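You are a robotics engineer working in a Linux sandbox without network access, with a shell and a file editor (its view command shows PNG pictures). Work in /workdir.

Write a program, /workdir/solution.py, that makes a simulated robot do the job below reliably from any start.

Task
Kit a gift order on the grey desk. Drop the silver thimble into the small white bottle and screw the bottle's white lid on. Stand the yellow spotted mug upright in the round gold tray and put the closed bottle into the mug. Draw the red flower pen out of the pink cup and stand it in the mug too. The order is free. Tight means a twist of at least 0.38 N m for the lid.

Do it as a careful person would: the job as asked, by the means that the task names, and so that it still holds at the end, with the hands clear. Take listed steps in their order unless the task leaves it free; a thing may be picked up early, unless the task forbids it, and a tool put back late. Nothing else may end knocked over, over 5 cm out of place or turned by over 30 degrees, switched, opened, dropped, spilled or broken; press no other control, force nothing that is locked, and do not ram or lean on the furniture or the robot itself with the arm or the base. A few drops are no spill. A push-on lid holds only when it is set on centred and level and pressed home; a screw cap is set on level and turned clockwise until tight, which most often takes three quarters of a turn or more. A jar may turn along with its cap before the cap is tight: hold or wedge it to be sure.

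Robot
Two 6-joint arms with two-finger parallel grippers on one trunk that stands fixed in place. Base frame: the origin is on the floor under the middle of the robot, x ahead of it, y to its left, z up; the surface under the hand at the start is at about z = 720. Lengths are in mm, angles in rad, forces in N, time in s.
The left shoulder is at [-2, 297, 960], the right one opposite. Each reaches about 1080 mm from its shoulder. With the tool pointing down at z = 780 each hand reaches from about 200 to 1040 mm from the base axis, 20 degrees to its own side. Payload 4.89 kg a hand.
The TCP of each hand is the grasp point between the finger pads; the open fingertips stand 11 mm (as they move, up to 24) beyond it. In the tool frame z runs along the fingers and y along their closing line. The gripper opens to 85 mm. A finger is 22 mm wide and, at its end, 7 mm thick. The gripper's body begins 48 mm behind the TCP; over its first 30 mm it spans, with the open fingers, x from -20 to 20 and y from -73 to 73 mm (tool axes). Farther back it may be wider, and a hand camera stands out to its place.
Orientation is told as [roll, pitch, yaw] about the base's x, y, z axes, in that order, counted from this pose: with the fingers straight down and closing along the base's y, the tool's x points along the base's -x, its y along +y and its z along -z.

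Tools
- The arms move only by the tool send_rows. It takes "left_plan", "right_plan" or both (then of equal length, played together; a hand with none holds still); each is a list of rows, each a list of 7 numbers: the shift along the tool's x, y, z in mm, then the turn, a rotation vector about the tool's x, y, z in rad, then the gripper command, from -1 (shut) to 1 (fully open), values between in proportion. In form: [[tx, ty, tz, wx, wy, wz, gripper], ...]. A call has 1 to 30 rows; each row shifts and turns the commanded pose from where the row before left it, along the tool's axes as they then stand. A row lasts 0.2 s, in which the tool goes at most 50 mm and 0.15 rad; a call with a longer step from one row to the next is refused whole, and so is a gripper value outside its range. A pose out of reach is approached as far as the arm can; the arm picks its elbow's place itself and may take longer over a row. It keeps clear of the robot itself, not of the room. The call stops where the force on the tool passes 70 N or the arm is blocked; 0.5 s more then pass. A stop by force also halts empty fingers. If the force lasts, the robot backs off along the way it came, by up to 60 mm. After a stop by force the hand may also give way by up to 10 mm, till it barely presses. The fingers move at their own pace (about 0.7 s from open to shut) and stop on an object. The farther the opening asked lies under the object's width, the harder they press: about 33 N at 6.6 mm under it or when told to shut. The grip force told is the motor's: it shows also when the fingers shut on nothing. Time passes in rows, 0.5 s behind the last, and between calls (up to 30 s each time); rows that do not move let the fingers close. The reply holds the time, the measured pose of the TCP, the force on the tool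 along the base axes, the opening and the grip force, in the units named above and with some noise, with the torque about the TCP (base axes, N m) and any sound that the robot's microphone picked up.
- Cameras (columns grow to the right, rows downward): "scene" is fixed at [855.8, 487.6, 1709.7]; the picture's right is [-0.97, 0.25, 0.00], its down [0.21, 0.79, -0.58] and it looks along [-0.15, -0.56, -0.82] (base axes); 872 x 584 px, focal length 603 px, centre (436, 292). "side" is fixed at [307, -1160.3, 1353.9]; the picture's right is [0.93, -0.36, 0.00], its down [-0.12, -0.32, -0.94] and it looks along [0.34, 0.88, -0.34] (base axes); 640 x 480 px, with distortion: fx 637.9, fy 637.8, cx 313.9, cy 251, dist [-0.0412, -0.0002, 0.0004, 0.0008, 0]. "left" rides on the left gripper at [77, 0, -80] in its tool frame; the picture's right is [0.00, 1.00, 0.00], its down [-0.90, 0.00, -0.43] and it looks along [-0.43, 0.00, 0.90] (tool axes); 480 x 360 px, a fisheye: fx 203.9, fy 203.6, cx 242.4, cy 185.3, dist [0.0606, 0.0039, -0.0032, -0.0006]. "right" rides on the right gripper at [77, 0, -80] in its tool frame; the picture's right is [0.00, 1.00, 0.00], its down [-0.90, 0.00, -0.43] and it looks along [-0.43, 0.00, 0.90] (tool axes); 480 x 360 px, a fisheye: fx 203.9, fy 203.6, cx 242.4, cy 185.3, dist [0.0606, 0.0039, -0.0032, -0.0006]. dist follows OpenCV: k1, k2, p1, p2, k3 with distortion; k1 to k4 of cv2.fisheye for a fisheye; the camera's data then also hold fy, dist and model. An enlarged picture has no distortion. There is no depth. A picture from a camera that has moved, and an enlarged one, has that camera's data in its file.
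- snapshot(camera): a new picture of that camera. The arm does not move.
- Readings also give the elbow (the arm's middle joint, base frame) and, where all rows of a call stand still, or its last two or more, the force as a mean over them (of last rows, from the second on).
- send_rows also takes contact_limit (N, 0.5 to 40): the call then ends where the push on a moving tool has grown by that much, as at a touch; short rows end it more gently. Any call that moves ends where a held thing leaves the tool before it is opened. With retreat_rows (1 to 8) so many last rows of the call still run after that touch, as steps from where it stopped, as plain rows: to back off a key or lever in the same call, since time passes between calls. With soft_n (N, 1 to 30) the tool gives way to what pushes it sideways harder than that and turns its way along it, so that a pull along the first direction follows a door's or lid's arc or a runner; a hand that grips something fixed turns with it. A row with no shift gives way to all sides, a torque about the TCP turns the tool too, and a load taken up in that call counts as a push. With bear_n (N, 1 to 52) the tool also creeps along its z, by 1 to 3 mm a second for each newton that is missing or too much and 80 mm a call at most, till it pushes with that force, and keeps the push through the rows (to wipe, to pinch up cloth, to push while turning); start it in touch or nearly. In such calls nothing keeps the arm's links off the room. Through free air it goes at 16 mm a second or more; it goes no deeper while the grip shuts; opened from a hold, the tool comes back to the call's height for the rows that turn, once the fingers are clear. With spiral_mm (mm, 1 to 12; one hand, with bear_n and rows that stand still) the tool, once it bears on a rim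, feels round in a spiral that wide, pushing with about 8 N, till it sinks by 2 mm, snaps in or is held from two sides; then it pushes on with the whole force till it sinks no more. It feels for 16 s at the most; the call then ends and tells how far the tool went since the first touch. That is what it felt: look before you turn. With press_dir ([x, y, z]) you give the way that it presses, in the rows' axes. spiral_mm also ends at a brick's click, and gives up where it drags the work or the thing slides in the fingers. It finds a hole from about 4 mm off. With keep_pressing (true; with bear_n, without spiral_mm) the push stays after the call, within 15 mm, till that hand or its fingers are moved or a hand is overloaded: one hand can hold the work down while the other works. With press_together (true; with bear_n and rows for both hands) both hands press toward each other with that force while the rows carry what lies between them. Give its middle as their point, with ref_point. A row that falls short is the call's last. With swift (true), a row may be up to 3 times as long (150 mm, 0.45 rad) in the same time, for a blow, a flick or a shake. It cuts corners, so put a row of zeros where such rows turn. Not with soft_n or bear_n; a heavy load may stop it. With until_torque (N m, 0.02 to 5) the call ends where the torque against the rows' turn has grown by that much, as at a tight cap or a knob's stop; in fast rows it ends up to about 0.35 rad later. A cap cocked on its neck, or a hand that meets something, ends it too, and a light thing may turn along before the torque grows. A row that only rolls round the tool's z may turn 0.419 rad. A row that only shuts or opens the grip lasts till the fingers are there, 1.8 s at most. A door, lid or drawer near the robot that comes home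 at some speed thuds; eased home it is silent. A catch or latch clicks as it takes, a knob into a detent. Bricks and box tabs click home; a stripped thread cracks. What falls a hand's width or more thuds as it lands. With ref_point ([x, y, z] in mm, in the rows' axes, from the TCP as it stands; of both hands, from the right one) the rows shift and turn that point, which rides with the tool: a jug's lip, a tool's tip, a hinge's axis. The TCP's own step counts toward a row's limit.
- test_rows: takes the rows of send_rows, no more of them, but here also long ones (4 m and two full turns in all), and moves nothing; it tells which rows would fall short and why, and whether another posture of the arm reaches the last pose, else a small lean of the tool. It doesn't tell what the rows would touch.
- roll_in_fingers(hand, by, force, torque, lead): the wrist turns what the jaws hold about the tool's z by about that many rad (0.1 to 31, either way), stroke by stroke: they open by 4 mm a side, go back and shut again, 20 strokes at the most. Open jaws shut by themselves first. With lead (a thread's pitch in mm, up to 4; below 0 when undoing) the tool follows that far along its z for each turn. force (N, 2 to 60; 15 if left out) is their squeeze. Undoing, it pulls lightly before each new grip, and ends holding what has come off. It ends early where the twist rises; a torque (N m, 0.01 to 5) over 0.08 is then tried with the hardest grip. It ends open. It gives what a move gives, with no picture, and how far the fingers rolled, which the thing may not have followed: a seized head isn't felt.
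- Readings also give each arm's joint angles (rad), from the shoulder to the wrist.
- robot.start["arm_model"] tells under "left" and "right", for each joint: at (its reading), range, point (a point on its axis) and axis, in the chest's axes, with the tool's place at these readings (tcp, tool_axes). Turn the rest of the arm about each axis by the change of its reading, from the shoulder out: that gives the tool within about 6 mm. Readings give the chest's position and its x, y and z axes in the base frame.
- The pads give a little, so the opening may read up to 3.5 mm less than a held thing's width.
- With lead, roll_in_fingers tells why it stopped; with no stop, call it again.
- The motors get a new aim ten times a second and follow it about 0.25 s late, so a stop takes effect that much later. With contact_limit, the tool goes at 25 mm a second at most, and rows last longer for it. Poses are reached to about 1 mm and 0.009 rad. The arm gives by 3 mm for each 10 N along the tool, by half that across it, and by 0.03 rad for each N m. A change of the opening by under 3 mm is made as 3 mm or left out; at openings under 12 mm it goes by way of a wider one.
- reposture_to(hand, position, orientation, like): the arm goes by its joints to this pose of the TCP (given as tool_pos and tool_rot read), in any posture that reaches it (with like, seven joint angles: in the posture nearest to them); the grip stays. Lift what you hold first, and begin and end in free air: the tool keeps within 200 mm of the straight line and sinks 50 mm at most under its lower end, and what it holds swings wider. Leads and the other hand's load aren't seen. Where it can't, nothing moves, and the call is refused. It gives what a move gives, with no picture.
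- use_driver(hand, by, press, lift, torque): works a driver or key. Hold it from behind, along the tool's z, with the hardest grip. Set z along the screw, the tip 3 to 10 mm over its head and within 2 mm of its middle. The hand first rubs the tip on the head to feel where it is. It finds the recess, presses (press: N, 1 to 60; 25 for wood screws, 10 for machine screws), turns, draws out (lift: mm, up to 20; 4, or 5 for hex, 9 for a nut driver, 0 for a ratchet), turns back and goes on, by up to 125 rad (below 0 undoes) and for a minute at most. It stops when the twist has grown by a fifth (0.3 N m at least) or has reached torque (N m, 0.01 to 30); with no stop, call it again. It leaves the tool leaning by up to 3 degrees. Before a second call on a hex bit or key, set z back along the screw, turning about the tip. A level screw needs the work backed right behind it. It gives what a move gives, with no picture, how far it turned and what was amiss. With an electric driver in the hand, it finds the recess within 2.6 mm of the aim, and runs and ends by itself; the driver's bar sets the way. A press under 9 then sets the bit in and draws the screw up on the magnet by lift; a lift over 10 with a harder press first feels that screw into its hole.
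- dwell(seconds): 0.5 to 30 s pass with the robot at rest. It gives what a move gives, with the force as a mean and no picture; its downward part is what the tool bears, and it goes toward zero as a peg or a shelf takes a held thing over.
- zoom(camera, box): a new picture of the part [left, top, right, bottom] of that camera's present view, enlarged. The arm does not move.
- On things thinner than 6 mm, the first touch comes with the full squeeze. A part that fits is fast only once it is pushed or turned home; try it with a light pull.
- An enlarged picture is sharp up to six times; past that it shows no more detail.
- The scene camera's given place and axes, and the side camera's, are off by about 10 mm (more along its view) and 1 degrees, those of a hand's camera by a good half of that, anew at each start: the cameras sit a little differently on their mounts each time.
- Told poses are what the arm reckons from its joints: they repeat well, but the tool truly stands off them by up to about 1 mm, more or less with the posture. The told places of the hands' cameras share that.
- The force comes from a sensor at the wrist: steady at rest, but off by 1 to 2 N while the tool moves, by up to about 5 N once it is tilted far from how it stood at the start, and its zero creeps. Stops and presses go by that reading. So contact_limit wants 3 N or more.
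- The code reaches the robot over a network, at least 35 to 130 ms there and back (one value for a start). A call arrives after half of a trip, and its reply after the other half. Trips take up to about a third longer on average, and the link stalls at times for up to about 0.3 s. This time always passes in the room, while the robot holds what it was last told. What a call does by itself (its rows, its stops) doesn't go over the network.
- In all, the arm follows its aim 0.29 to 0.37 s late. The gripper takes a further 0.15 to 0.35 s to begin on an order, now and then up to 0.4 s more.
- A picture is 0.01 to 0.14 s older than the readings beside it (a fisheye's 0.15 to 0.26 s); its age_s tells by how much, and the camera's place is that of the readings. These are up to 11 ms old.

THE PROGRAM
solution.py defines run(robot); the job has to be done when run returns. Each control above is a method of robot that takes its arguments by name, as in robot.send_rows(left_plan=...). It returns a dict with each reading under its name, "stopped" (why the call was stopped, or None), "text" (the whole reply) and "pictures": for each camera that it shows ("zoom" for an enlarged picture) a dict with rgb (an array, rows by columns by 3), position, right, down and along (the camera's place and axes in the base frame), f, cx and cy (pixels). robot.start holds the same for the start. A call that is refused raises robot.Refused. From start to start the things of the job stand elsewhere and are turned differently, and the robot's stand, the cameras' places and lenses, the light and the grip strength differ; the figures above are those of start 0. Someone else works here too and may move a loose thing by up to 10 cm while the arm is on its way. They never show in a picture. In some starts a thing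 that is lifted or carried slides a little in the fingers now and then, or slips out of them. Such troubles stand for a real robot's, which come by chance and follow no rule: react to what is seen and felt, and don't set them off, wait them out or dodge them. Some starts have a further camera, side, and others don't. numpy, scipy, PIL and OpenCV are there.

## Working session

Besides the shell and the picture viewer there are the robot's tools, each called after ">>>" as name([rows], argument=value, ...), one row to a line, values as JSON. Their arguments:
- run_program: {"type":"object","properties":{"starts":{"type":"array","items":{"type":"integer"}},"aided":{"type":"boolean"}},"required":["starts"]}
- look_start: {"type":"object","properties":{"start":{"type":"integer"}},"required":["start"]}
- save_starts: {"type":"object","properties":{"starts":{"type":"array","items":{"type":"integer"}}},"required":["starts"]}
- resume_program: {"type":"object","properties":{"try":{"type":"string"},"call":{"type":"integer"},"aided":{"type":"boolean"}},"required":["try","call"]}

Start 0 reads:
time: 0.0
left_tool_pos: [469.5, 65.1, 1167.3]
left_tool_rot: [0.0, 0.0, -0.002]
left_contact_force: [0.0, 0.0, 0.0]
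left_ft_torque: [0.0, 0.0, 0.0]
left_grip_width: 85.3
left_gripper_force: 0.1
left_joint angles: [0.464, 0.08, 0.0, 1.424, 1.506, 1.571, 0.464]
left_elbow: [87.0, 398.0, 1384.0]
right_tool_pos: [576.2, -318.8, 1092.2]
right_tool_rot: [0.0, 0.0, 0.002]
right_contact_force: [0.0, 0.0, 0.0]
right_ft_torque: [0.0, 0.0, 0.0]
right_grip_width: 85.3
right_gripper_force: 0.0
right_joint angles: [-0.065, 0.045, 0.0, 1.653, 1.7, 1.571, -0.065]
right_elbow: [80.0, -414.0, 1385.0]
chest position: [0.0, -0.1, 960.0]
chest axes: [[1.0, 0.0004, 0.0], [-0.0004, 1.0, 0.0], [0.0, 0.0, 1.0]]
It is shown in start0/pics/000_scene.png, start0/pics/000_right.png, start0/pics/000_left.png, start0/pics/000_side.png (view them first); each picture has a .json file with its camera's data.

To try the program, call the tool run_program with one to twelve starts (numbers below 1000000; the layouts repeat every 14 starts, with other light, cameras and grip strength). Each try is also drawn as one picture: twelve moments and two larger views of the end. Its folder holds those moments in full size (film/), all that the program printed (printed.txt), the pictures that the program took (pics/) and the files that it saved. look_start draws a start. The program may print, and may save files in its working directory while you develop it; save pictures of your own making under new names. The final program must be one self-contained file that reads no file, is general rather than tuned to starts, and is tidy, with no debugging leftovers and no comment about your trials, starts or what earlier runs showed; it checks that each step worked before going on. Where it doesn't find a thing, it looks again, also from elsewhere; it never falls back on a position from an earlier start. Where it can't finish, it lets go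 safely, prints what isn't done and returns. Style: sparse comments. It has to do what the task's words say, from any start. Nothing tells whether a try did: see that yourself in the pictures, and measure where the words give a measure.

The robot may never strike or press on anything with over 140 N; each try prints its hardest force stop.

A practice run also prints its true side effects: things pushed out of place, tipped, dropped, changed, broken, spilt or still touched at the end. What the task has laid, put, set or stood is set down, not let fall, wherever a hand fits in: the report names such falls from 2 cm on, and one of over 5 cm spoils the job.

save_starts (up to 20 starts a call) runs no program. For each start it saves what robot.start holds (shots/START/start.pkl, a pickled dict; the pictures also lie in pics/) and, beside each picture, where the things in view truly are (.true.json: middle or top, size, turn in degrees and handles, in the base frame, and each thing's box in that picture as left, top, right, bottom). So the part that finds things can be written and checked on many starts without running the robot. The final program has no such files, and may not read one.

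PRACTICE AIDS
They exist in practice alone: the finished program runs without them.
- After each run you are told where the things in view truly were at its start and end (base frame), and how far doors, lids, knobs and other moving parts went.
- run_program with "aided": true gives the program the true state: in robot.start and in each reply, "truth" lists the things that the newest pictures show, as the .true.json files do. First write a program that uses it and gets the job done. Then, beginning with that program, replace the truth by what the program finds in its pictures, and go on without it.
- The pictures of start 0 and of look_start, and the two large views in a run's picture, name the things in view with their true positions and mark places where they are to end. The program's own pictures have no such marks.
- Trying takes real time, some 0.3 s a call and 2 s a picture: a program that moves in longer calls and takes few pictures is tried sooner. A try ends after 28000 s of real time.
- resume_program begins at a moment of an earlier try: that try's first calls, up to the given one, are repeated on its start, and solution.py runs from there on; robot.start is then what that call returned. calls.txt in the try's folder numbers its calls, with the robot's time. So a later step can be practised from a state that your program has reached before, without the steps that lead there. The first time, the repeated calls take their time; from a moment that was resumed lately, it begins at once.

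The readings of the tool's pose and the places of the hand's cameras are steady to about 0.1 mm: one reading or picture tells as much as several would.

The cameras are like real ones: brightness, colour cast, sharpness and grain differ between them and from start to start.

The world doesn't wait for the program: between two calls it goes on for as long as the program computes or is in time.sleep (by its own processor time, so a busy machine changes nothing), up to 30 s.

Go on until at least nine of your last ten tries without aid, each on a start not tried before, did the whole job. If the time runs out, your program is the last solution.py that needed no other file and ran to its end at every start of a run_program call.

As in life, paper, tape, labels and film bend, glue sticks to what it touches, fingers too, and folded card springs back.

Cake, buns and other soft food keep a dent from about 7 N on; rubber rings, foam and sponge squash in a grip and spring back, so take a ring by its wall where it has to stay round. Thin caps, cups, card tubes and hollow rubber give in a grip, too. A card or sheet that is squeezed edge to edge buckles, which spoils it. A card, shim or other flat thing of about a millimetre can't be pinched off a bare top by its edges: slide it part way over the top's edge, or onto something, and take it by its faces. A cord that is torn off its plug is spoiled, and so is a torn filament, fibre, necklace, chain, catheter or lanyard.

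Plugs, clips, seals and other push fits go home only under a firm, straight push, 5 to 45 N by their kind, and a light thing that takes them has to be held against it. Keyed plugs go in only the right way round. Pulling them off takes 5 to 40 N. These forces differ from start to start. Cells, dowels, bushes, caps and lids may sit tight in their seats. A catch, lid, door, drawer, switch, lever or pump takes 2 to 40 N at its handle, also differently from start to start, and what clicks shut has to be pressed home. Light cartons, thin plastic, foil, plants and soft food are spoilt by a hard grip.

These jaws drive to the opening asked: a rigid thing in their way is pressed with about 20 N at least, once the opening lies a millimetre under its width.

```bash
cd /workdir; ls -laR . | head -50; cat start0/pics/*.json; nproc; python3 -c "import cv2, scipy, numpy; print(cv2.__version__, scipy.__version__, numpy.__version__)"; pip list 2>/dev/null
```

```text
.:
total 16
drwxr-xr-x  4 agent agent 4096 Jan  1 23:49 .
drwxr-xr-x 22 root  root  4096 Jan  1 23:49 ..
drwxr-xr-x  2 agent agent 4096 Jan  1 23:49 pics
drwxr-xr-x  3 agent agent 4096 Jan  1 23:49 start0

./pics:
total 8
drwxr-xr-x 2 agent agent 4096 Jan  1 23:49 .
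drwxr-xr-x 4 agent agent 4096 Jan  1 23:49 ..

./start0:
total 12
drwxr-xr-x 3 agent agent 4096 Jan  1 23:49 .
drwxr-xr-x 4 agent agent 4096 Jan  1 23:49 ..
drwxr-xr-x 2 agent agent 4096 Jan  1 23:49 pics

./start0/pics:
total 1716
drwxr-xr-x 2 agent agent   4096 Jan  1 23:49 .
drwxr-xr-x 3 agent agent   4096 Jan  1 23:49 ..
-rw-r--r-- 1 agent agent    268 Jan  1  1970 000_left.json
-rw-r--r-- 1 agent agent 236317 Jan  1  1970 000_left.png
-rw-r--r-- 1 agent agent    268 Jan  1  1970 000_right.json
-rw-r--r-- 1 agent agent 254656 Jan  1  1970 000_right.png
-rw-r--r-- 1 agent agent    195 Jan  1  1970 000_scene.json
-rw-r--r-- 1 agent agent 837385 Jan  1  1970 000_scene.png
-rw-r--r-- 1 agent agent    275 Jan  1  1970 000_side.json
-rw-r--r-- 1 agent agent 393398 Jan  1  1970 000_side.png
{"position": [391.6, 64.7, 1247.4], "right": [0.0019, 1.0, 0.0012], "down": [0.9027, -0.0023, 0.4303], "along": [0.4303, 0.0003, -0.9027], "f": 203.9, "cx": 242.4, "cy": 185.3, "fy": 203.6, "dist": [0.0606, 0.0039, -0.0032, -0.0006], "model": "fisheye", "age_s": 0.23}{"position": [499.6, -318.6, 1171.7], "right": [-0.0003, 1.0, 0.0014], "down": [0.9029, -0.0004, 0.43], "along": [0.43, 0.0013, -0.9029], "f": 203.9, "cx": 242.4, "cy": 185.3, "fy": 203.6, "dist": [0.0606, 0.0039, -0.0032, -0.0006], "model": "fisheye", "age_s": 0.195}{"position": [855.8, 487.6, 1709.7], "right": [-0.9672, 0.2539, 0.0], "down": [0.2074, 0.7901, -0.5769], "along": [-0.1465, -0.558, -0.8168], "f": 602.8, "cx": 436.0, "cy": 292.0, "age_s": 0.103}{"position": [307.0, -1160.3, 1353.9], "right": [0.9339, -0.3575, 0.0], "down": [-0.1225, -0.32, -0.9395], "along": [0.3359, 0.8774, -0.3426], "f": 637.9, "cx": 313.9, "cy": 251.0, "fy": 637.8, "dist": [-0.0412, -0.0002, 0.0004, 0.0008, 0], "model": "radial", "age_s": 0.112}2
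4.12.0 1.16.1 2.3.5
```

View /workdir/start0/pics/000_scene.png

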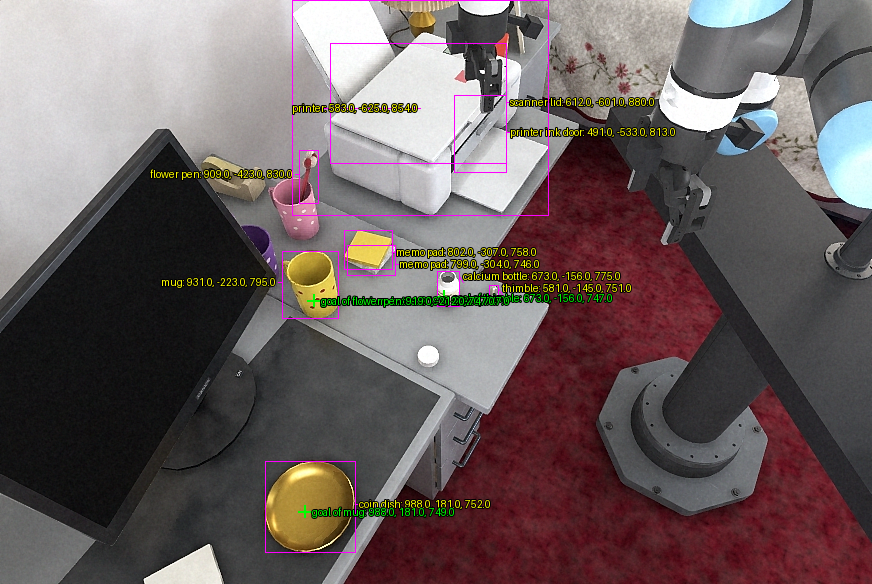

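View /workdir/start0/pics/000_right.png

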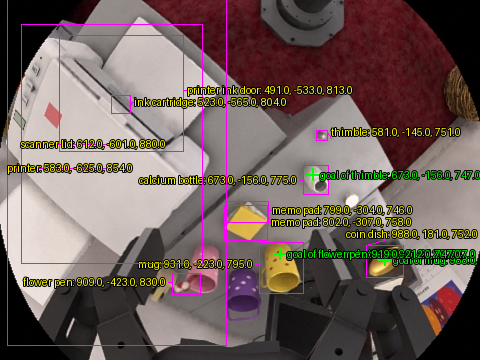

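View /workdir/start0/pics/000_left.png

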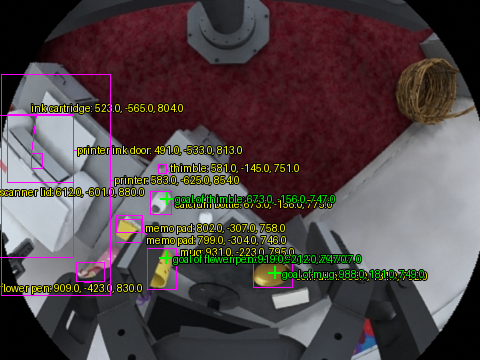

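View /workdir/start0/pics/000_side.png

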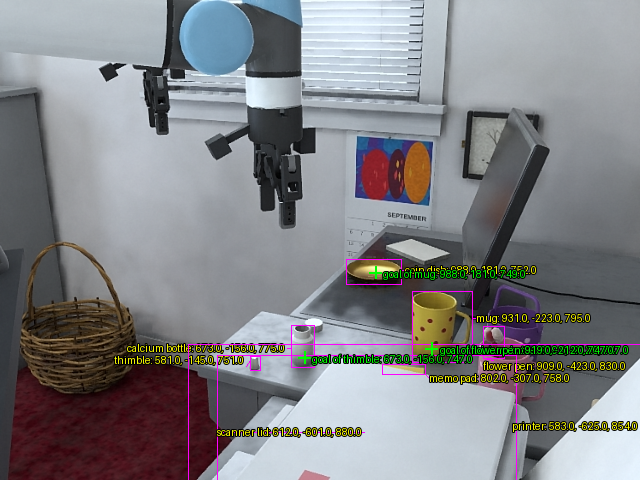

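>>> save_starts(starts=[0,1,2,3,4,5,6,7,8,9,10,11,12,13,14,15,16,17,18,19])

```text
shots/0: start.pkl, pics/000_scene.true.json, pics/000_right.true.json, pics/000_left.true.json, pics/000_side.true.json
shots/1: start.pkl, pics/000_scene.true.json, pics/000_right.true.json, pics/000_left.true.json, pics/000_side.true.json
shots/2: start.pkl, pics/000_scene.true.json, pics/000_right.true.json, pics/000_left.true.json, pics/000_side.true.json
shots/3: start.pkl, pics/000_scene.true.json, pics/000_right.true.json, pics/000_left.true.json, pics/000_side.true.json
shots/4: start.pkl, pics/000_scene.true.json, pics/000_right.true.json, pics/000_left.true.json, pics/000_side.true.json
shots/5: start.pkl, pics/000_scene.true.json, pics/000_right.true.json, pics/000_left.true.json, pics/000_side.true.json
shots/6: start.pkl, pics/000_scene.true.json, pics/000_right.true.json, pics/000_left.true.json, pics/000_side.true.json
shots/7: start.pkl, pics/000_scene.true.json, pics/000_right.true.json, pics/000_left.true.json, pics/000_side.true.json
shots/8: start.pkl, pics/000_scene.true.json, pics/000_right.true.json, pics/000_left.true.json, pics/000_side.true.json
shots/9: start.pkl, pics/000_scene.true.json, pics/000_right.true.json, pics/000_left.true.json, pics/000_side.true.json
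shots/10: start.pkl, pics/000_scene.true.json, pics/000_right.true.json, pics/000_left.true.json, pics/000_side.true.json
shots/11: start.pkl, pics/000_scene.true.json, pics/000_right.true.json, pics/000_left.true.json, pics/000_side.true.json
shots/12: start.pkl, pics/000_scene.true.json, pics/000_right.true.json, pics/000_left.true.json, pics/000_side.true.json
shots/13: start.pkl, pics/000_scene.true.json, pics/000_right.true.json, pics/000_left.true.json, pics/000_side.true.json
shots/14: start.pkl, pics/000_scene.true.json, pics/000_right.true.json, pics/000_left.true.json, pics/000_side.true.json
shots/15: start.pkl, pics/000_scene.true.json, pics/000_right.true.json, pics/000_left.true.json, pics/000_side.true.json
shots/16: start.pkl, pics/000_scene.true.json, pics/000_right.true.json, pics/000_left.true.json, pics/000_side.true.json
shots/17: start.pkl, pics/000_scene.true.json, pics/000_right.true.json, pics/000_left.true.json, pics/000_side.true.json
shots/18: start.pkl, pics/000_scene.true.json, pics/000_right.true.json, pics/000_left.true.json, pics/000_side.true.json
shots/19: start.pkl, pics/000_scene.true.json, pics/000_right.true.json, pics/000_left.true.json, pics/000_side.true.json
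```

```bash
cd /workdir; ls shots/0 shots/0/pics; cat shots/0/pics/000_scene.true.json; echo; python3 -c "
import pickle
d=pickle.load(open('shots/0/start.pkl','rb'))
for k,v in d.items():
    if k=='pictures':
        for c,p in v.items(): print(c,{a:(b if a!='rgb' else b.shape) for a,b in p.items()})
    else: print(k,repr(v))
"
```

```text
shots/0:
pics
start.pkl

shots/0/pics:
000_left.json
000_left.png
000_left.true.json
000_right.json
000_right.png
000_right.true.json
000_scene.json
000_scene.png
000_scene.true.json
000_side.json
000_side.png
000_side.true.json
{"time_s": 0.0, "things": [{"name": "thimble", "centre": [581.0, -145.0, 751.0], "size": [19.0, 19.0, 22.0], "yaw": -90.0, "tilt": 0, "foot_top_z": [740.0, 762.0], "box": [489, 285, 498, 297]}, {"name": "calcium bottle", "centre": [673.0, -156.0, 775.0], "size": [42.0, 42.0, 70.0], "yaw": 147.0, "tilt": 0, "foot_top_z": [740.0, 810.0], "box": [437, 271, 459, 306]}, {"name": "mug", "centre": [931.0, -223.0, 795.0], "size": [116.0, 84.0, 110.0], "yaw": -45.0, "tilt": 0, "foot_top_z": [740.0, 850.0], "box": [282, 251, 338, 318]}, {"name": "coin dish", "centre": [988.0, 181.0, 752.0], "size": [140.0, 133.0, 19.0], "yaw": 110.0, "tilt": 0, "foot_top_z": [742.0, 761.0], "box": [265, 461, 355, 552]}, {"name": "flower pen", "centre": [909.0, -423.0, 830.0], "size": [26.0, 26.0, 191.0], "yaw": -22.0, "tilt": 29, "foot_top_z": [737.0, 922.0], "box": [299, 150, 318, 203]}, {"name": "scanner lid", "centre": [612.0, -601.0, 880.0], "handles": [[509.0, -509.0, 882.0]], "moves": "turns", "axis": [0.71, 0.71, 0.0], "pivot": [681.0, -722.0, 878.0], "now": -0.0, "shut_open": [0.0, 65.0], "box": [330, 43, 506, 163]}, {"name": "printer ink door", "centre": [491.0, -533.0, 813.0], "handles": [[484.0, -526.0, 829.0]], "moves":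 "turns", "axis": [-0.71, -0.71, 0.0], "pivot": [491.0, -533.0, 787.0], "now": -0.0, "shut_open": [0.0, 85.0], "box": [454, 95, 506, 172]}, {"name": "ink cartridge", "centre": [523.0, -565.0, 804.0], "size": [34.0, 58.0, 36.0], "yaw": -135.0, "tilt": 0, "foot_top_z": [786.0, 822.0]}, {"name": "memo pad", "centre": [802.0, -307.0, 758.0], "size": [76.0, 76.0, 12.0], "yaw": -33.0, "tilt": 0, "foot_top_z": [752.0, 764.0], "box": [344, 230, 392, 269]}, {"name": "memo pad", "centre": [799.0, -304.0, 746.0], "size": [76.0, 76.0, 12.0], "yaw": -45.0, "tilt": 0, "foot_top_z": [740.0, 752.0], "box": [347, 245, 395, 275]}, {"name": "printer", "centre": [583.0, -625.0, 854.0], "size": [430.0, 509.0, 269.0], "yaw": -135.0, "tilt": 0, "foot_top_z": [720.0, 989.0], "box": [292, 0, 548, 215]}]}
stopped None
text 'time: 0.0\nleft_tool_pos: [469.5, 65.1, 1167.3]\nleft_tool_rot: [0.0, 0.0, -0.002]\nleft_contact_force: [0.0, 0.0, 0.0]\nleft_ft_torque: [0.0, 0.0, 0.0]\nleft_grip_width: 85.3\nleft_gripper_force: 0.1\nleft_joint angles: [0.464, 0.08, 0.0, 1.424, 1.506, 1.571, 0.464]\nleft_elbow: [87.0, 398.0, 1384.0]\nright_tool_pos: [576.2, -318.8, 1092.2]\nright_tool_rot: [0.0, 0.0, 0.002]\nright_contact_force: [0.0, 0.0, 0.0]\nright_ft_torque: [0.0, 0.0, 0.0]\nright_grip_width: 85.3\nright_gripper_force: 0.0\nright_joint angles: [-0.065, 0.045, 0.0, 1.653, 1.7, 1.571, -0.065]\nright_elbow: [80.0, -414.0, 1385.0]\nchest position: [0.0, -0.1, 960.0]\nchest axes: [[1.0, 0.0004, 0.0], [-0.0004, 1.0, 0.0], [0.0, 0.0, 1.0]]'
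time 0.0
left_tool_pos [469.5, 65.1, 1167.3]
left_tool_rot [0.0, 0.0, -0.002]
left_contact_force [0.0, 0.0, 0.0]
left_ft_torque [0.0, 0.0, 0.0]
left_grip_width 85.3
left_gripper_force 0.1
left_joint angles [0.464, 0.08, 0.0, 1.424, 1.506, 1.571, 0.464]
left_elbow [87.0, 398.0, 1384.0]
right_tool_pos [576.2, -318.8, 1092.2]
right_tool_rot [0.0, 0.0, 0.002]
right_contact_force [0.0, 0.0, 0.0]
right_ft_torque [0.0, 0.0, 0.0]
right_grip_width 85.3
right_gripper_force 0.0
right_joint angles [-0.065, 0.045, 0.0, 1.653, 1.7, 1.571, -0.065]
right_elbow [80.0, -414.0, 1385.0]
chest position [0.0, -0.1, 960.0]
chest axes [[1.0, 0.0004, 0.0], [-0.0004, 1.0, 0.0], [0.0, 0.0, 1.0]]
scene {'position': array([ 855.8,  487.6, 1709.7]), 'right': array([-0.9672,  0.2539,  0.    ]), 'down': array([ 0.2074,  0.7901, -0.5769]), 'along': array([-0.1465, -0.558 , -0.8168]), 'f': 602.8, 'cx': 436.0, 'cy': 292.0, 'age_s': 0.103, 'rgb': (584, 872, 3)}
right {'position': array([ 499.6, -318.6, 1171.7]), 'right': array([-3.0e-04,  1.0e+00,  1.4e-03]), 'down': array([ 9.029e-01, -4.000e-04,  4.300e-01]), 'along': array([ 0.43  ,  0.0013, -0.9029]), 'f': 203.9, 'cx': 242.4, 'cy': 185.3, 'fy': 203.6, 'dist': array([ 0.0606,  0.0039, -0.0032, -0.0006]), 'model': 'fisheye', 'age_s': 0.195, 'rgb': (360, 480, 3)}
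left {'position': array([ 391.6,   64.7, 1247.4]), 'right': array([0.0019, 1.    , 0.0012]), 'down': array([ 0.9027, -0.0023,  0.4303]), 'along': array([ 4.303e-01,  3.000e-04, -9.027e-01]), 'f': 203.9, 'cx': 242.4, 'cy': 185.3, 'fy': 203.6, 'dist': array([ 0.0606,  0.0039, -0.0032, -0.0006]), 'model': 'fisheye', 'age_s': 0.23, 'rgb': (360, 480, 3)}
side {'position': array([  307. , -1160.3,  1353.9]), 'right': array([ 0.9339, -0.3575,  0.    ]), 'down': array([-0.1225, -0.32  , -0.9395]), 'along': array([ 0.3359,  0.8774, -0.3426]), 'f': 637.9, 'cx': 313.9, 'cy': 251.0, 'fy': 637.8, 'dist': array([-0.0412, -0.0002,  0.0004,  0.0008,  0.    ]), 'model': 'radial', 'age_s': 0.112, 'rgb': (480, 640, 3)}
arm_model {'left': {'at': [0.46496, 0.08029, 0.0, 1.42471, 1.50535, 1.57132, 0.46356], 'range': [[-2.96706, 2.96706], [-1.65806, 1.95477], [0.0, 0.0], [0.03491, 2.86234], [-1.15192, 4.76475], [-2.96706, 2.96706], [-3.05433, 3.05433]], 'point': [[60.0, 420.0, 0.0], [-1.9, 296.6, 0.0], [-1.9, 296.6, 0.0], [87.4, 398.4, 423.6], [437.0, 223.1, 449.4], [380.0, 109.5, 449.4], [469.5, 64.7, 349.4]], 'axis': [[0.0, 0.0, -1.0], [0.4484, 0.8938, 0.0], [0.0, 0.0, 0.0], [0.4484, 0.8938, 0.0], [-0.4484, -0.8938, 0.0], [0.8938, -0.4484, 0.0004], [-0.0006, -0.0004, 1.0]], 'slides': [False, False, False, False, False, False, False], 'tcp': [469.6, 64.8, 207.4], 'tool_axes': [[-1.0, 0.0014, -0.0006], [0.0014, 1.0, 0.0004], [0.0006, 0.0004, -1.0]]}, 'right': {'at': [-0.06493, 0.04573, 0.0, 1.6537, 1.69978, 1.57045, -0.06545], 'range': [[-2.96706, 2.96706], [-1.65806, 1.95477], [0.0, 0.0], [0.03491, 2.86234], [-1.15192, 4.76475], [-2.96706, 2.96706], [-3.05433, 3.05433]], 'point': [[60.0, -420.0, 0.0], [68.9, -282.3, 0.0], [68.9, -282.3, 0.0], [79.9, -414.3, 424.6], [467.8, -439.5, 374.3], [476.0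, -312.7, 374.3], [575.9, -319.2, 274.3]], 'axis': [[0.0, 0.0, 1.0], [0.0648, 0.9979, 0.0], [0.0, 0.0, 0.0], [0.0648, 0.9979, 0.0], [-0.0648, -0.9979, 0.0], [-0.9979, 0.0648, -0.0004], [0.0004, 0.0004, -1.0]], 'slides': [False, False, False, False, False, False, False], 'tcp': [575.9, -319.1, 132.3], 'tool_axes': [[-1.0, -0.0005, -0.0004], [-0.0005, 1.0, 0.0004], [0.0004, 0.0004, -1.0]]}}
```

```bash
cd /workdir; cat > tab.py <<'E'
import pickle, json, glob, numpy as np
for s in range(20):
    d=pickle.load(open(f'shots/{s}/start.pkl','rb'))
    th={}
    for f in glob.glob(f'shots/{s}/pics/*.true.json'):
        for t in json.load(open(f))['things']:
            th.setdefault(t['name'],t)
    print('--',s,list(d['pictures']),d['left_tool_pos'],d['right_tool_pos'],d['chest position'], 'scene',d['pictures']['scene']['position'],d['pictures']['scene']['f'], d['pictures']['scene']['rgb'].shape, d['pictures']['scene'].get('model'), d['pictures']['left']['rgb'].shape,d['pictures']['left'].get('model'),d['pictures']['left']['f'])
    for n,t in th.items():
        if n in('scanner lid','printer ink door','ink cartridge'): continue
        print('   ',n,t['centre'],t.get('size'),t.get('yaw'),t.get('tilt'),t.get('foot_top_z'))
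E
python3 tab.py
python3 - <<'E'
from PIL import Image
for k in range(0,16,4):
    W=Image.new('RGB',(872*2,584*2))
    for i in range(4):
        im=Image.open(f'/workdir/shots/{k+i}/pics/000_scene.png'); W.paste(im,((i%2)*872,(i//2)*584))
    W.save(f'/tmp/m{k}.png')
E
```

```text
-- 0 ['scene', 'right', 'left', 'side'] [469.5, 65.1, 1167.3] [576.2, -318.8, 1092.2] [0.0, -0.1, 960.0] scene [ 855.8  487.6 1709.7] 602.8 (584, 872, 3) None (360, 480, 3) fisheye 203.9
    thimble [581.0, -145.0, 751.0] [19.0, 19.0, 22.0] -90.0 0 [740.0, 762.0]
    calcium bottle [673.0, -156.0, 775.0] [42.0, 42.0, 70.0] 147.0 0 [740.0, 810.0]
    mug [931.0, -223.0, 795.0] [116.0, 84.0, 110.0] -45.0 0 [740.0, 850.0]
    coin dish [988.0, 181.0, 752.0] [140.0, 133.0, 19.0] 110.0 0 [742.0, 761.0]
    flower pen [909.0, -423.0, 830.0] [26.0, 26.0, 191.0] -22.0 29 [737.0, 922.0]
    memo pad [802.0, -307.0, 758.0] [76.0, 76.0, 12.0] -33.0 0 [752.0, 764.0]
    printer [583.0, -625.0, 854.0] [430.0, 509.0, 269.0] -135.0 0 [720.0, 989.0]
-- 1 ['scene', 'right', 'left', 'side'] [559.5, 34.2, 1091.7] [521.5, -457.7, 1120.5] [0.0, -0.1, 960.0] scene [ 794.9  404.9 1517.3] 594.9 (584, 872, 3) None (360, 480, 3) fisheye 203.9
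    thimble [686.0, -120.0, 751.0] [19.0, 19.0, 22.0] 125.0 0 [740.0, 762.0]
    calcium bottle [755.0, -285.0, 775.0] [42.0, 42.0, 70.0] 50.0 0 [740.0, 810.0]
    mug [931.0, -294.0, 795.0] [116.0, 84.0, 110.0] -45.0 0 [740.0, 850.0]
    coin dish [897.0, 50.0, 752.0] [140.0, 133.0, 19.0] 73.0 0 [742.0, 761.0]
    flower pen [909.0, -494.0, 830.0] [26.0, 26.0, 191.0] -22.0 29 [737.0, 922.0]
    printer power key [409.0, -765.0, 872.0] None None None None
    lid [743.0, -106.0, 747.0] [38.0, 38.0, 15.0] -45.0 0 [740.0, 755.0]
    printer [583.0, -696.0, 854.0] [430.0, 509.0, 269.0] -135.0 0 [720.0, 989.0]
    printer copy key [434.0, -790.0, 872.0] None None None None
    printer scan key [459.0, -814.0, 872.0] None None None None
-- 2 ['scene', 'right', 'left', 'side'] [472.8, 35.5, 1129.5] [526.1, -346.5, 1112.7] [0.1, -0.0, 960.2] scene [ 890.5 -682.2 1564.3] 575.8 (584, 872, 3) None (360, 480, 3) fisheye 203.9
    thimble [612.0, -104.0, 751.0] [19.0, 19.0, 22.0] 69.0 0 [740.0, 762.0]
    calcium bottle [630.0, -167.0, 775.0] [42.0, 42.0, 70.0] 120.0 0 [740.0, 810.0]
    mug [895.0, -258.0, 795.0] [116.0, 84.0, 110.0] -45.0 0 [740.0, 850.0]
    coin dish [869.0, 103.0, 752.0] [140.0, 133.0, 19.0] 153.0 0 [742.0, 761.0]
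    flower pen [874.0, -458.0, 830.0] [26.0, 26.0, 191.0] -22.0 29 [737.0, 922.0]
    memo pad [767.0, -342.0, 758.0] [76.0, 76.0, 12.0] -33.0 0 [752.0, 764.0]
-- 3 ['scene', 'right', 'left', 'side'] [538.7, 156.6, 1083.4] [499.4, -360.7, 1103.7] [0.1, 0.0, 959.9] scene [ 714.9  655.4 1367. ] 696.4 (584, 872, 3) None (360, 480, 3) fisheye 203.9
    thimble [558.0, -167.0, 751.0] [19.0, 19.0, 22.0] 45.0 0 [740.0, 762.0]
    calcium bottle [776.0, -147.0, 775.0] [42.0, 42.0, 70.0] 136.0 0 [740.0, 810.0]
    mug [833.0, -243.0, 795.0] [116.0, 84.0, 110.0] 133.0 0 [740.0, 850.0]
    coin dish [905.0, 106.0, 752.0] [140.0, 133.0, 19.0] -165.0 0 [742.0, 761.0]
    flower pen [874.0, -458.0, 830.0] [26.0, 26.0, 191.0] -22.0 29 [737.0, 922.0]
    lid [707.0, -70.0, 747.0] [38.0, 38.0, 15.0] -45.0 0 [740.0, 755.0]
    memo pad [767.0, -342.0, 758.0] [76.0, 76.0, 12.0] -33.0 0 [752.0, 764.0]
    printer [548.0, -661.0, 854.0] [430.0, 509.0, 269.0] -135.0 0 [720.0, 989.0]
-- 4 ['scene', 'right', 'left', 'side'] [470.4, 60.6, 1147.0] [574.3, -433.6, 1152.4] [-0.0, 0.1, 960.0] scene [ 938.3  520.8 1361. ] 613.9 (584, 872, 3) None (360, 480, 3) fisheye 203.9
    thimble [694.0, -143.0, 751.0] [19.0, 19.0, 22.0] -46.0 0 [740.0, 762.0]
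    calcium bottle [706.0, -270.0, 775.0] [42.0, 42.0, 70.0] -144.0 0 [740.0, 810.0]
    mug [895.0, -259.0, 795.0] [116.0, 84.0, 110.0] -45.0 0 [740.0, 850.0]
    coin dish [803.0, 44.0, 752.0] [140.0, 133.0, 19.0] -160.0 0 [742.0, 761.0]
    flower pen [873.0, -459.0, 830.0] [26.0, 26.0, 191.0] -22.0 29 [737.0, 922.0]
    printer [548.0, -661.0, 854.0] [430.0, 509.0, 269.0] -135.0 0 [720.0, 989.0]
    memo pad [767.0, -342.0, 758.0] [76.0, 76.0, 12.0] -33.0 0 [752.0, 764.0]
-- 5 ['scene', 'right', 'left', 'side'] [542.7, 140.9, 1075.2] [696.4, -396.6, 1063.6] [0.0, -0.1, 960.0] scene [1365.7 -182.2 1613.3] 663.6 (584, 872, 3) None (360, 480, 3) fisheye 203.9
    thimble [696.0, -177.0, 751.0] [19.0, 19.0, 22.0] 18.0 0 [740.0, 762.0]
    calcium bottle [850.0, -116.0, 775.0] [42.0, 42.0, 70.0] 83.0 0 [740.0, 810.0]
    mug [966.0, -259.0, 795.0] [116.0, 84.0, 110.0] -45.0 0 [740.0, 850.0]
    coin dish [957.0, 125.0, 752.0] [140.0, 133.0, 19.0] 8.0 0 [742.0, 761.0]
    flower pen [944.0, -459.0, 830.0] [26.0, 26.0, 191.0] -22.0 29 [737.0, 922.0]
    memo pad [837.0, -342.0, 758.0] [76.0, 76.0, 12.0] -33.0 0 [752.0, 764.0]
    pen cup [973.0, -464.0, 795.0] [112.0, 80.0, 110.0] -45.0 0 [740.0, 850.0]
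    printer [618.0, -661.0, 854.0] [430.0, 509.0, 269.0] -135.0 0 [720.0, 989.0]
-- 6 ['scene', 'right', 'left', 'side'] [471.2, 52.4, 1169.4] [648.0, -481.1, 1125.9] [0.1, 0.3, 960.0] scene [ 801.   467.5 1668.4] 654.8 (584, 872, 3) None (360, 480, 3) fisheye 203.9
    thimble [785.0, -141.0, 751.0] [19.0, 19.0, 22.0] 17.0 0 [740.0, 762.0]
    calcium bottle [513.0, -129.0, 775.0] [42.0, 42.0, 70.0] -94.0 0 [740.0, 810.0]
    mug [895.0, -259.0, 795.0] [116.0, 84.0, 110.0] -45.0 0 [740.0, 850.0]
    coin dish [928.0, 74.0, 752.0] [140.0, 133.0, 19.0] -133.0 0 [742.0, 761.0]
    flower pen [873.0, -459.0, 830.0] [26.0, 26.0, 191.0] -22.0 29 [737.0, 922.0]
    printer [548.0, -661.0, 854.0] [430.0, 509.0, 269.0] -135.0 0 [720.0, 989.0]
    memo pad [767.0, -342.0, 758.0] [76.0, 76.0, 12.0] -33.0 0 [752.0, 764.0]
    pen cup [902.0, -464.0, 795.0] [112.0, 80.0, 110.0] -45.0 0 [740.0, 850.0]
    printer copy key [398.0, -754.0, 872.0] None None None None
    printer power key [373.0, -730.0, 872.0] None None None None
-- 7 ['scene', 'right', 'left', 'side'] [470.4, 59.7, 1159.1] [563.9, -471.3, 1079.7] [-0.0, 0.0, 959.8] scene [ 768.1 -839.3 1440.6] 643.8 (584, 872, 3) None (360, 480, 3) fisheye 203.9
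    thimble [750.0, -218.0, 751.0] [19.0, 19.0, 22.0] -69.0 0 [740.0, 762.0]
    calcium bottle [745.0, -135.0, 775.0] [42.0, 42.0, 70.0] 169.0 0 [740.0, 810.0]
    mug [895.0, -258.0, 795.0] [116.0, 84.0, 110.0] -45.0 0 [740.0, 850.0]
    coin dish [931.0, 107.0, 752.0] [140.0, 133.0, 19.0] 129.0 0 [742.0, 761.0]
    flower pen [874.0, -458.0, 830.0] [26.0, 26.0, 191.0] -22.0 29 [737.0, 922.0]
    printer [548.0, -661.0, 854.0] [430.0, 509.0, 269.0] -135.0 0 [720.0, 989.0]
    printer power key [374.0, -730.0, 872.0] None None None None
    printer copy key [398.0, -754.0, 872.0] None None None None
    printer scan key [423.0, -779.0, 872.0] None None None None
    memo pad [767.0, -342.0, 758.0] [76.0, 76.0, 12.0] -33.0 0 [752.0, 764.0]
    pen cup [902.0, -463.0, 795.0] [112.0, 80.0, 110.0] -45.0 0 [740.0, 850.0]
-- 8 ['scene', 'right', 'left', 'side'] [552.2, 96.9, 1125.1] [477.7, -358.1, 1170.2] [0.1, -0.1, 960.0] scene [1229.8   67.7 1597.7] 545.5 (584, 872, 3) None (360, 480, 3) fisheye 203.9
    thimble [562.0, -165.0, 751.0] [19.0, 19.0, 22.0] 91.0 0 [740.0, 762.0]
    calcium bottle [670.0, -273.0, 775.0] [42.0, 42.0, 70.0] 85.0 0 [740.0, 810.0]
    mug [860.0, -294.0, 795.0] [116.0, 84.0, 110.0] -45.0 0 [740.0, 850.0]
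    coin dish [870.0, 31.0, 752.0] [140.0, 133.0, 19.0] 138.0 0 [742.0, 761.0]
    flower pen [838.0, -494.0, 830.0] [26.0, 26.0, 191.0] -22.0 29 [737.0, 922.0]
    lid [672.0, -106.0, 747.0] [38.0, 38.0, 15.0] -45.0 0 [740.0, 755.0]
-- 9 ['scene', 'right', 'left', 'side'] [464.1, 97.2, 1149.6] [486.5, -453.5, 1071.5] [-0.0, -0.0, 960.0] scene [ 952.  -723.9 1588.5] 534.6 (584, 872, 3) None (360, 480, 3) fisheye 203.9
    thimble [692.0, -307.0, 751.0] [19.0, 19.0, 22.0] 67.0 0 [740.0, 762.0]
    calcium bottle [772.0, -210.0, 775.0] [42.0, 42.0, 70.0] -136.0 0 [740.0, 810.0]
    mug [869.0, -292.0, 795.0] [116.0, 84.0, 110.0] -40.0 0 [740.0, 850.0]
    coin dish [880.0, -24.0, 752.0] [140.0, 133.0, 19.0] 92.0 0 [742.0, 761.0]
    flower pen [909.0, -494.0, 830.0] [26.0, 26.0, 191.0] -22.0 29 [737.0, 922.0]
    printer power key [409.0, -765.0, 872.0] None None None None
    printer [583.0, -696.0, 854.0] [430.0, 509.0, 269.0] -135.0 0 [720.0, 989.0]
    printer copy key [434.0, -790.0, 872.0] None None None None
    printer scan key [459.0, -814.0, 872.0] None None None None
-- 10 ['scene', 'right', 'left', 'side'] [535.2, 167.3, 1074.1] [519.8, -304.7, 1071.6] [-0.2, -0.0, 959.9] scene [ 883.1 -687.5 1523.7] 593.0 (584, 872, 3) None (360, 480, 3) fisheye 203.9
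    thimble [644.0, -57.0, 751.0] [19.0, 19.0, 22.0] 26.0 0 [740.0, 762.0]
    calcium bottle [661.0, -164.0, 775.0] [42.0, 42.0, 70.0] 2.0 0 [740.0, 810.0]
    mug [931.0, -223.0, 795.0] [116.0, 84.0, 110.0] -45.0 0 [740.0, 850.0]
    coin dish [864.0, 97.0, 752.0] [140.0, 133.0, 19.0] -149.0 0 [742.0, 761.0]
    flower pen [909.0, -423.0, 830.0] [26.0, 26.0, 191.0] -22.0 29 [737.0, 922.0]
    memo pad [802.0, -307.0, 758.0] [76.0, 76.0, 12.0] -33.0 0 [752.0, 764.0]
    lid [742.0, -35.0, 747.0] [38.0, 38.0, 15.0] -45.0 0 [740.0, 755.0]
    printer [583.0, -625.0, 854.0] [430.0, 509.0, 269.0] -135.0 0 [720.0, 989.0]
-- 11 ['scene', 'right', 'left', 'side'] [463.9, 96.6, 1164.7] [560.0, -386.6, 1104.4] [-0.0, 0.0, 959.9] scene [ 814.6  535.6 1492.7] 722.5 (584, 872, 3) None (360, 480, 3) fisheye 203.9
    thimble [617.0, -73.0, 751.0] [19.0, 19.0, 22.0] 22.0 0 [740.0, 762.0]
    calcium bottle [748.0, -138.0, 775.0] [42.0, 42.0, 70.0] -130.0 0 [740.0, 810.0]
    mug [899.0, -241.0, 795.0] [116.0, 84.0, 110.0] -41.0 0 [740.0, 850.0]
    coin dish [911.0, 5.0, 752.0] [140.0, 133.0, 19.0] -84.0 0 [742.0, 761.0]
    flower pen [944.0, -458.0, 830.0] [26.0, 26.0, 191.0] -22.0 29 [737.0, 922.0]
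    printer [619.0, -661.0, 854.0] [430.0, 509.0, 269.0] -135.0 0 [720.0, 989.0]
    printer power key [444.0, -730.0, 872.0] None None None None
    printer copy key [469.0, -754.0, 872.0] None None None None
    memo pad [837.0, -342.0, 758.0] [76.0, 76.0, 12.0] -33.0 0 [752.0, 764.0]
-- 12 ['scene', 'right', 'left', 'side'] [548.7, 116.1, 1097.5] [561.3, -456.3, 1170.3] [-0.1, -0.1, 959.8] scene [ 901.2  586.5 1530.4] 577.2 (584, 872, 3) None (360, 480, 3) fisheye 203.9
    thimble [503.0, -122.0, 751.0] [19.0, 19.0, 22.0] 80.0 0 [740.0, 762.0]
    calcium bottle [772.0, -216.0, 775.0] [42.0, 42.0, 70.0] -58.0 0 [740.0, 810.0]
    mug [895.0, -259.0, 795.0] [116.0, 84.0, 110.0] -45.0 0 [740.0, 850.0]
    coin dish [900.0, 110.0, 752.0] [140.0, 133.0, 19.0] -171.0 0 [742.0, 761.0]
    flower pen [873.0, -459.0, 830.0] [26.0, 26.0, 191.0] -22.0 29 [737.0, 922.0]
    lid [707.0, -71.0, 747.0] [38.0, 38.0, 15.0] -45.0 0 [740.0, 755.0]
    printer [548.0, -661.0, 854.0] [430.0, 509.0, 269.0] -135.0 0 [720.0, 989.0]
    printer power key [373.0, -730.0, 872.0] None None None None
-- 13 ['scene', 'right', 'left', 'side'] [559.6, 32.1, 1088.8] [510.2, -506.9, 1160.9] [-0.0, -0.2, 959.8] scene [ 721.2 -921.4 1402.4] 791.6 (584, 872, 3) None (360, 480, 3) fisheye 203.9
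    thimble [510.0, -196.0, 751.0] [19.0, 19.0, 22.0] -18.0 0 [740.0, 762.0]
    calcium bottle [603.0, -316.0, 775.0] [42.0, 42.0, 70.0] -32.0 0 [740.0, 810.0]
    mug [860.0, -294.0, 795.0] [116.0, 84.0, 110.0] -45.0 0 [740.0, 850.0]
    coin dish [792.0, -31.0, 752.0] [140.0, 133.0, 19.0] -88.0 0 [742.0, 761.0]
    flower pen [838.0, -494.0, 830.0] [26.0, 26.0, 191.0] -22.0 29 [737.0, 922.0]
    lid [672.0, -106.0, 747.0] [38.0, 38.0, 15.0] -45.0 0 [740.0, 755.0]
    printer [513.0, -696.0, 854.0] [430.0, 509.0, 269.0] -135.0 0 [720.0, 989.0]
    printer power key [338.0, -765.0, 872.0] None None None None
    printer copy key [363.0, -790.0, 872.0] None None None None
    printer scan key [388.0, -814.0, 872.0] None None None None
-- 14 ['scene', 'right', 'left', 'side'] [468.1, 76.4, 1129.3] [484.2, -282.5, 1151.8] [0.1, 0.0, 960.0] scene [ 896.5 -717.1 1593. ] 630.0 (584, 872, 3) None (360, 480, 3) fisheye 203.9
    thimble [581.0, -146.0, 751.0] [19.0, 19.0, 22.0] -91.0 0 [740.0, 762.0]
    calcium bottle [672.0, -156.0, 775.0] [42.0, 42.0, 70.0] 147.0 0 [740.0, 810.0]
    mug [931.0, -223.0, 795.0] [116.0, 84.0, 110.0] -45.0 0 [740.0, 850.0]
    coin dish [988.0, 180.0, 752.0] [140.0, 133.0, 19.0] 109.0 0 [742.0, 761.0]
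    flower pen [909.0, -423.0, 830.0] [26.0, 26.0, 191.0] -22.0 29 [737.0, 922.0]
-- 15 ['scene', 'right', 'left', 'side'] [472.4, 41.8, 1129.9] [550.2, -360.4, 1078.8] [-0.0, 0.0, 959.9] scene [1260.6  311.8 1469.8] 619.0 (584, 872, 3) None (360, 480, 3) fisheye 203.9
    thimble [686.0, -120.0, 751.0] [19.0, 19.0, 22.0] 125.0 0 [740.0, 762.0]
    calcium bottle [755.0, -285.0, 775.0] [42.0, 42.0, 70.0] 50.0 0 [740.0, 810.0]
    mug [931.0, -294.0, 795.0] [116.0, 84.0, 110.0] -45.0 0 [740.0, 850.0]
    coin dish [897.0, 50.0, 752.0] [140.0, 133.0, 19.0] 73.0 0 [742.0, 761.0]
    flower pen [909.0, -494.0, 830.0] [26.0, 26.0, 191.0] -22.0 29 [737.0, 922.0]
    memo pad [802.0, -377.0, 758.0] [76.0, 76.0, 12.0] -33.0 0 [752.0, 764.0]
-- 16 ['scene', 'right', 'left', 'side'] [466.2, 85.6, 1147.6] [554.6, -399.1, 1105.5] [0.0, 0.2, 959.7] scene [ 800.3 -722.7 1533. ] 566.2 (584, 872, 3) None (360, 480, 3) fisheye 203.9
    thimble [612.0, -104.0, 751.0] [19.0, 19.0, 22.0] 69.0 0 [740.0, 762.0]
    calcium bottle [630.0, -167.0, 775.0] [42.0, 42.0, 70.0] 120.0 0 [740.0, 810.0]
    mug [895.0, -258.0, 795.0] [116.0, 84.0, 110.0] -45.0 0 [740.0, 850.0]
    coin dish [869.0, 103.0, 752.0] [140.0, 133.0, 19.0] 153.0 0 [742.0, 761.0]
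    flower pen [874.0, -458.0, 830.0] [26.0, 26.0, 191.0] -22.0 29 [737.0, 922.0]
    memo pad [767.0, -342.0, 758.0] [76.0, 76.0, 12.0] -33.0 0 [752.0, 764.0]
    printer [548.0, -661.0, 854.0] [430.0, 509.0, 269.0] -135.0 0 [720.0, 989.0]
    printer power key [374.0, -730.0, 872.0] None None None None
-- 17 ['scene', 'right', 'left', 'side'] [542.4, 141.0, 1115.9] [636.2, -387.5, 1104.4] [-0.1, -0.0, 960.0] scene [1331.4 -198.5 1644. ] 665.2 (584, 872, 3) None (360, 480, 3) fisheye 203.9
    thimble [558.0, -168.0, 751.0] [19.0, 19.0, 22.0] 45.0 0 [740.0, 762.0]
    calcium bottle [776.0, -147.0, 775.0] [42.0, 42.0, 70.0] 136.0 0 [740.0, 810.0]
    mug [833.0, -244.0, 795.0] [116.0, 84.0, 110.0] 133.0 0 [740.0, 850.0]
    coin dish [905.0, 106.0, 752.0] [140.0, 133.0, 19.0] -165.0 0 [742.0, 761.0]
    flower pen [873.0, -459.0, 830.0] [26.0, 26.0, 191.0] -22.0 29 [737.0, 922.0]
    memo pad [767.0, -342.0, 758.0] [76.0, 76.0, 12.0] -33.0 0 [752.0, 764.0]
    pen cup [902.0, -464.0, 795.0] [112.0, 80.0, 110.0] -45.0 0 [740.0, 850.0]
    printer [548.0, -661.0, 854.0] [430.0, 509.0, 269.0] -135.0 0 [720.0, 989.0]
-- 18 ['scene', 'right', 'left', 'side'] [473.0, 36.8, 1165.0] [502.0, -472.0, 1086.8] [-0.1, 0.1, 960.0] scene [ 516.   242.3 1627.9] 590.2 (584, 872, 3) None (360, 480, 3) fisheye 203.9
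    thimble [694.0, -143.0, 751.0] [19.0, 19.0, 22.0] -46.0 0 [740.0, 762.0]
    calcium bottle [706.0, -270.0, 775.0] [42.0, 42.0, 70.0] -143.0 0 [740.0, 810.0]
    mug [895.0, -258.0, 795.0] [116.0, 84.0, 110.0] -45.0 0 [740.0, 850.0]
    coin dish [803.0, 44.0, 752.0] [140.0, 133.0, 19.0] -160.0 0 [742.0, 761.0]
    flower pen [874.0, -458.0, 830.0] [26.0, 26.0, 191.0] -22.0 29 [737.0, 922.0]
    printer power key [374.0, -730.0, 872.0] None None None None
    printer [548.0, -661.0, 854.0] [430.0, 509.0, 269.0] -135.0 0 [720.0, 989.0]
    printer copy key [398.0, -754.0, 872.0] None None None None
    printer scan key [423.0, -779.0, 872.0] None None None None
    memo pad [767.0, -342.0, 758.0] [76.0, 76.0, 12.0] -33.0 0 [752.0, 764.0]
-- 19 ['scene', 'right', 'left', 'side'] [540.8, 147.0, 1119.6] [539.2, -326.3, 1068.8] [0.1, -0.0, 960.0] scene [1187.  -535.7 1584.4] 550.3 (584, 872, 3) None (360, 480, 3) fisheye 203.9
    thimble [696.0, -176.0, 751.0] [19.0, 19.0, 22.0] 18.0 0 [740.0, 762.0]
    calcium bottle [850.0, -116.0, 775.0] [42.0, 42.0, 70.0] 83.0 0 [740.0, 810.0]
    mug [966.0, -258.0, 795.0] [116.0, 84.0, 110.0] -45.0 0 [740.0, 850.0]
    coin dish [957.0, 126.0, 752.0] [140.0, 133.0, 19.0] 9.0 0 [742.0, 761.0]
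    flower pen [944.0, -458.0, 830.0] [26.0, 26.0, 191.0] -22.0 29 [737.0, 922.0]
    memo pad [837.0, -342.0, 758.0] [76.0, 76.0, 12.0] -33.0 0 [752.0, 764.0]
```

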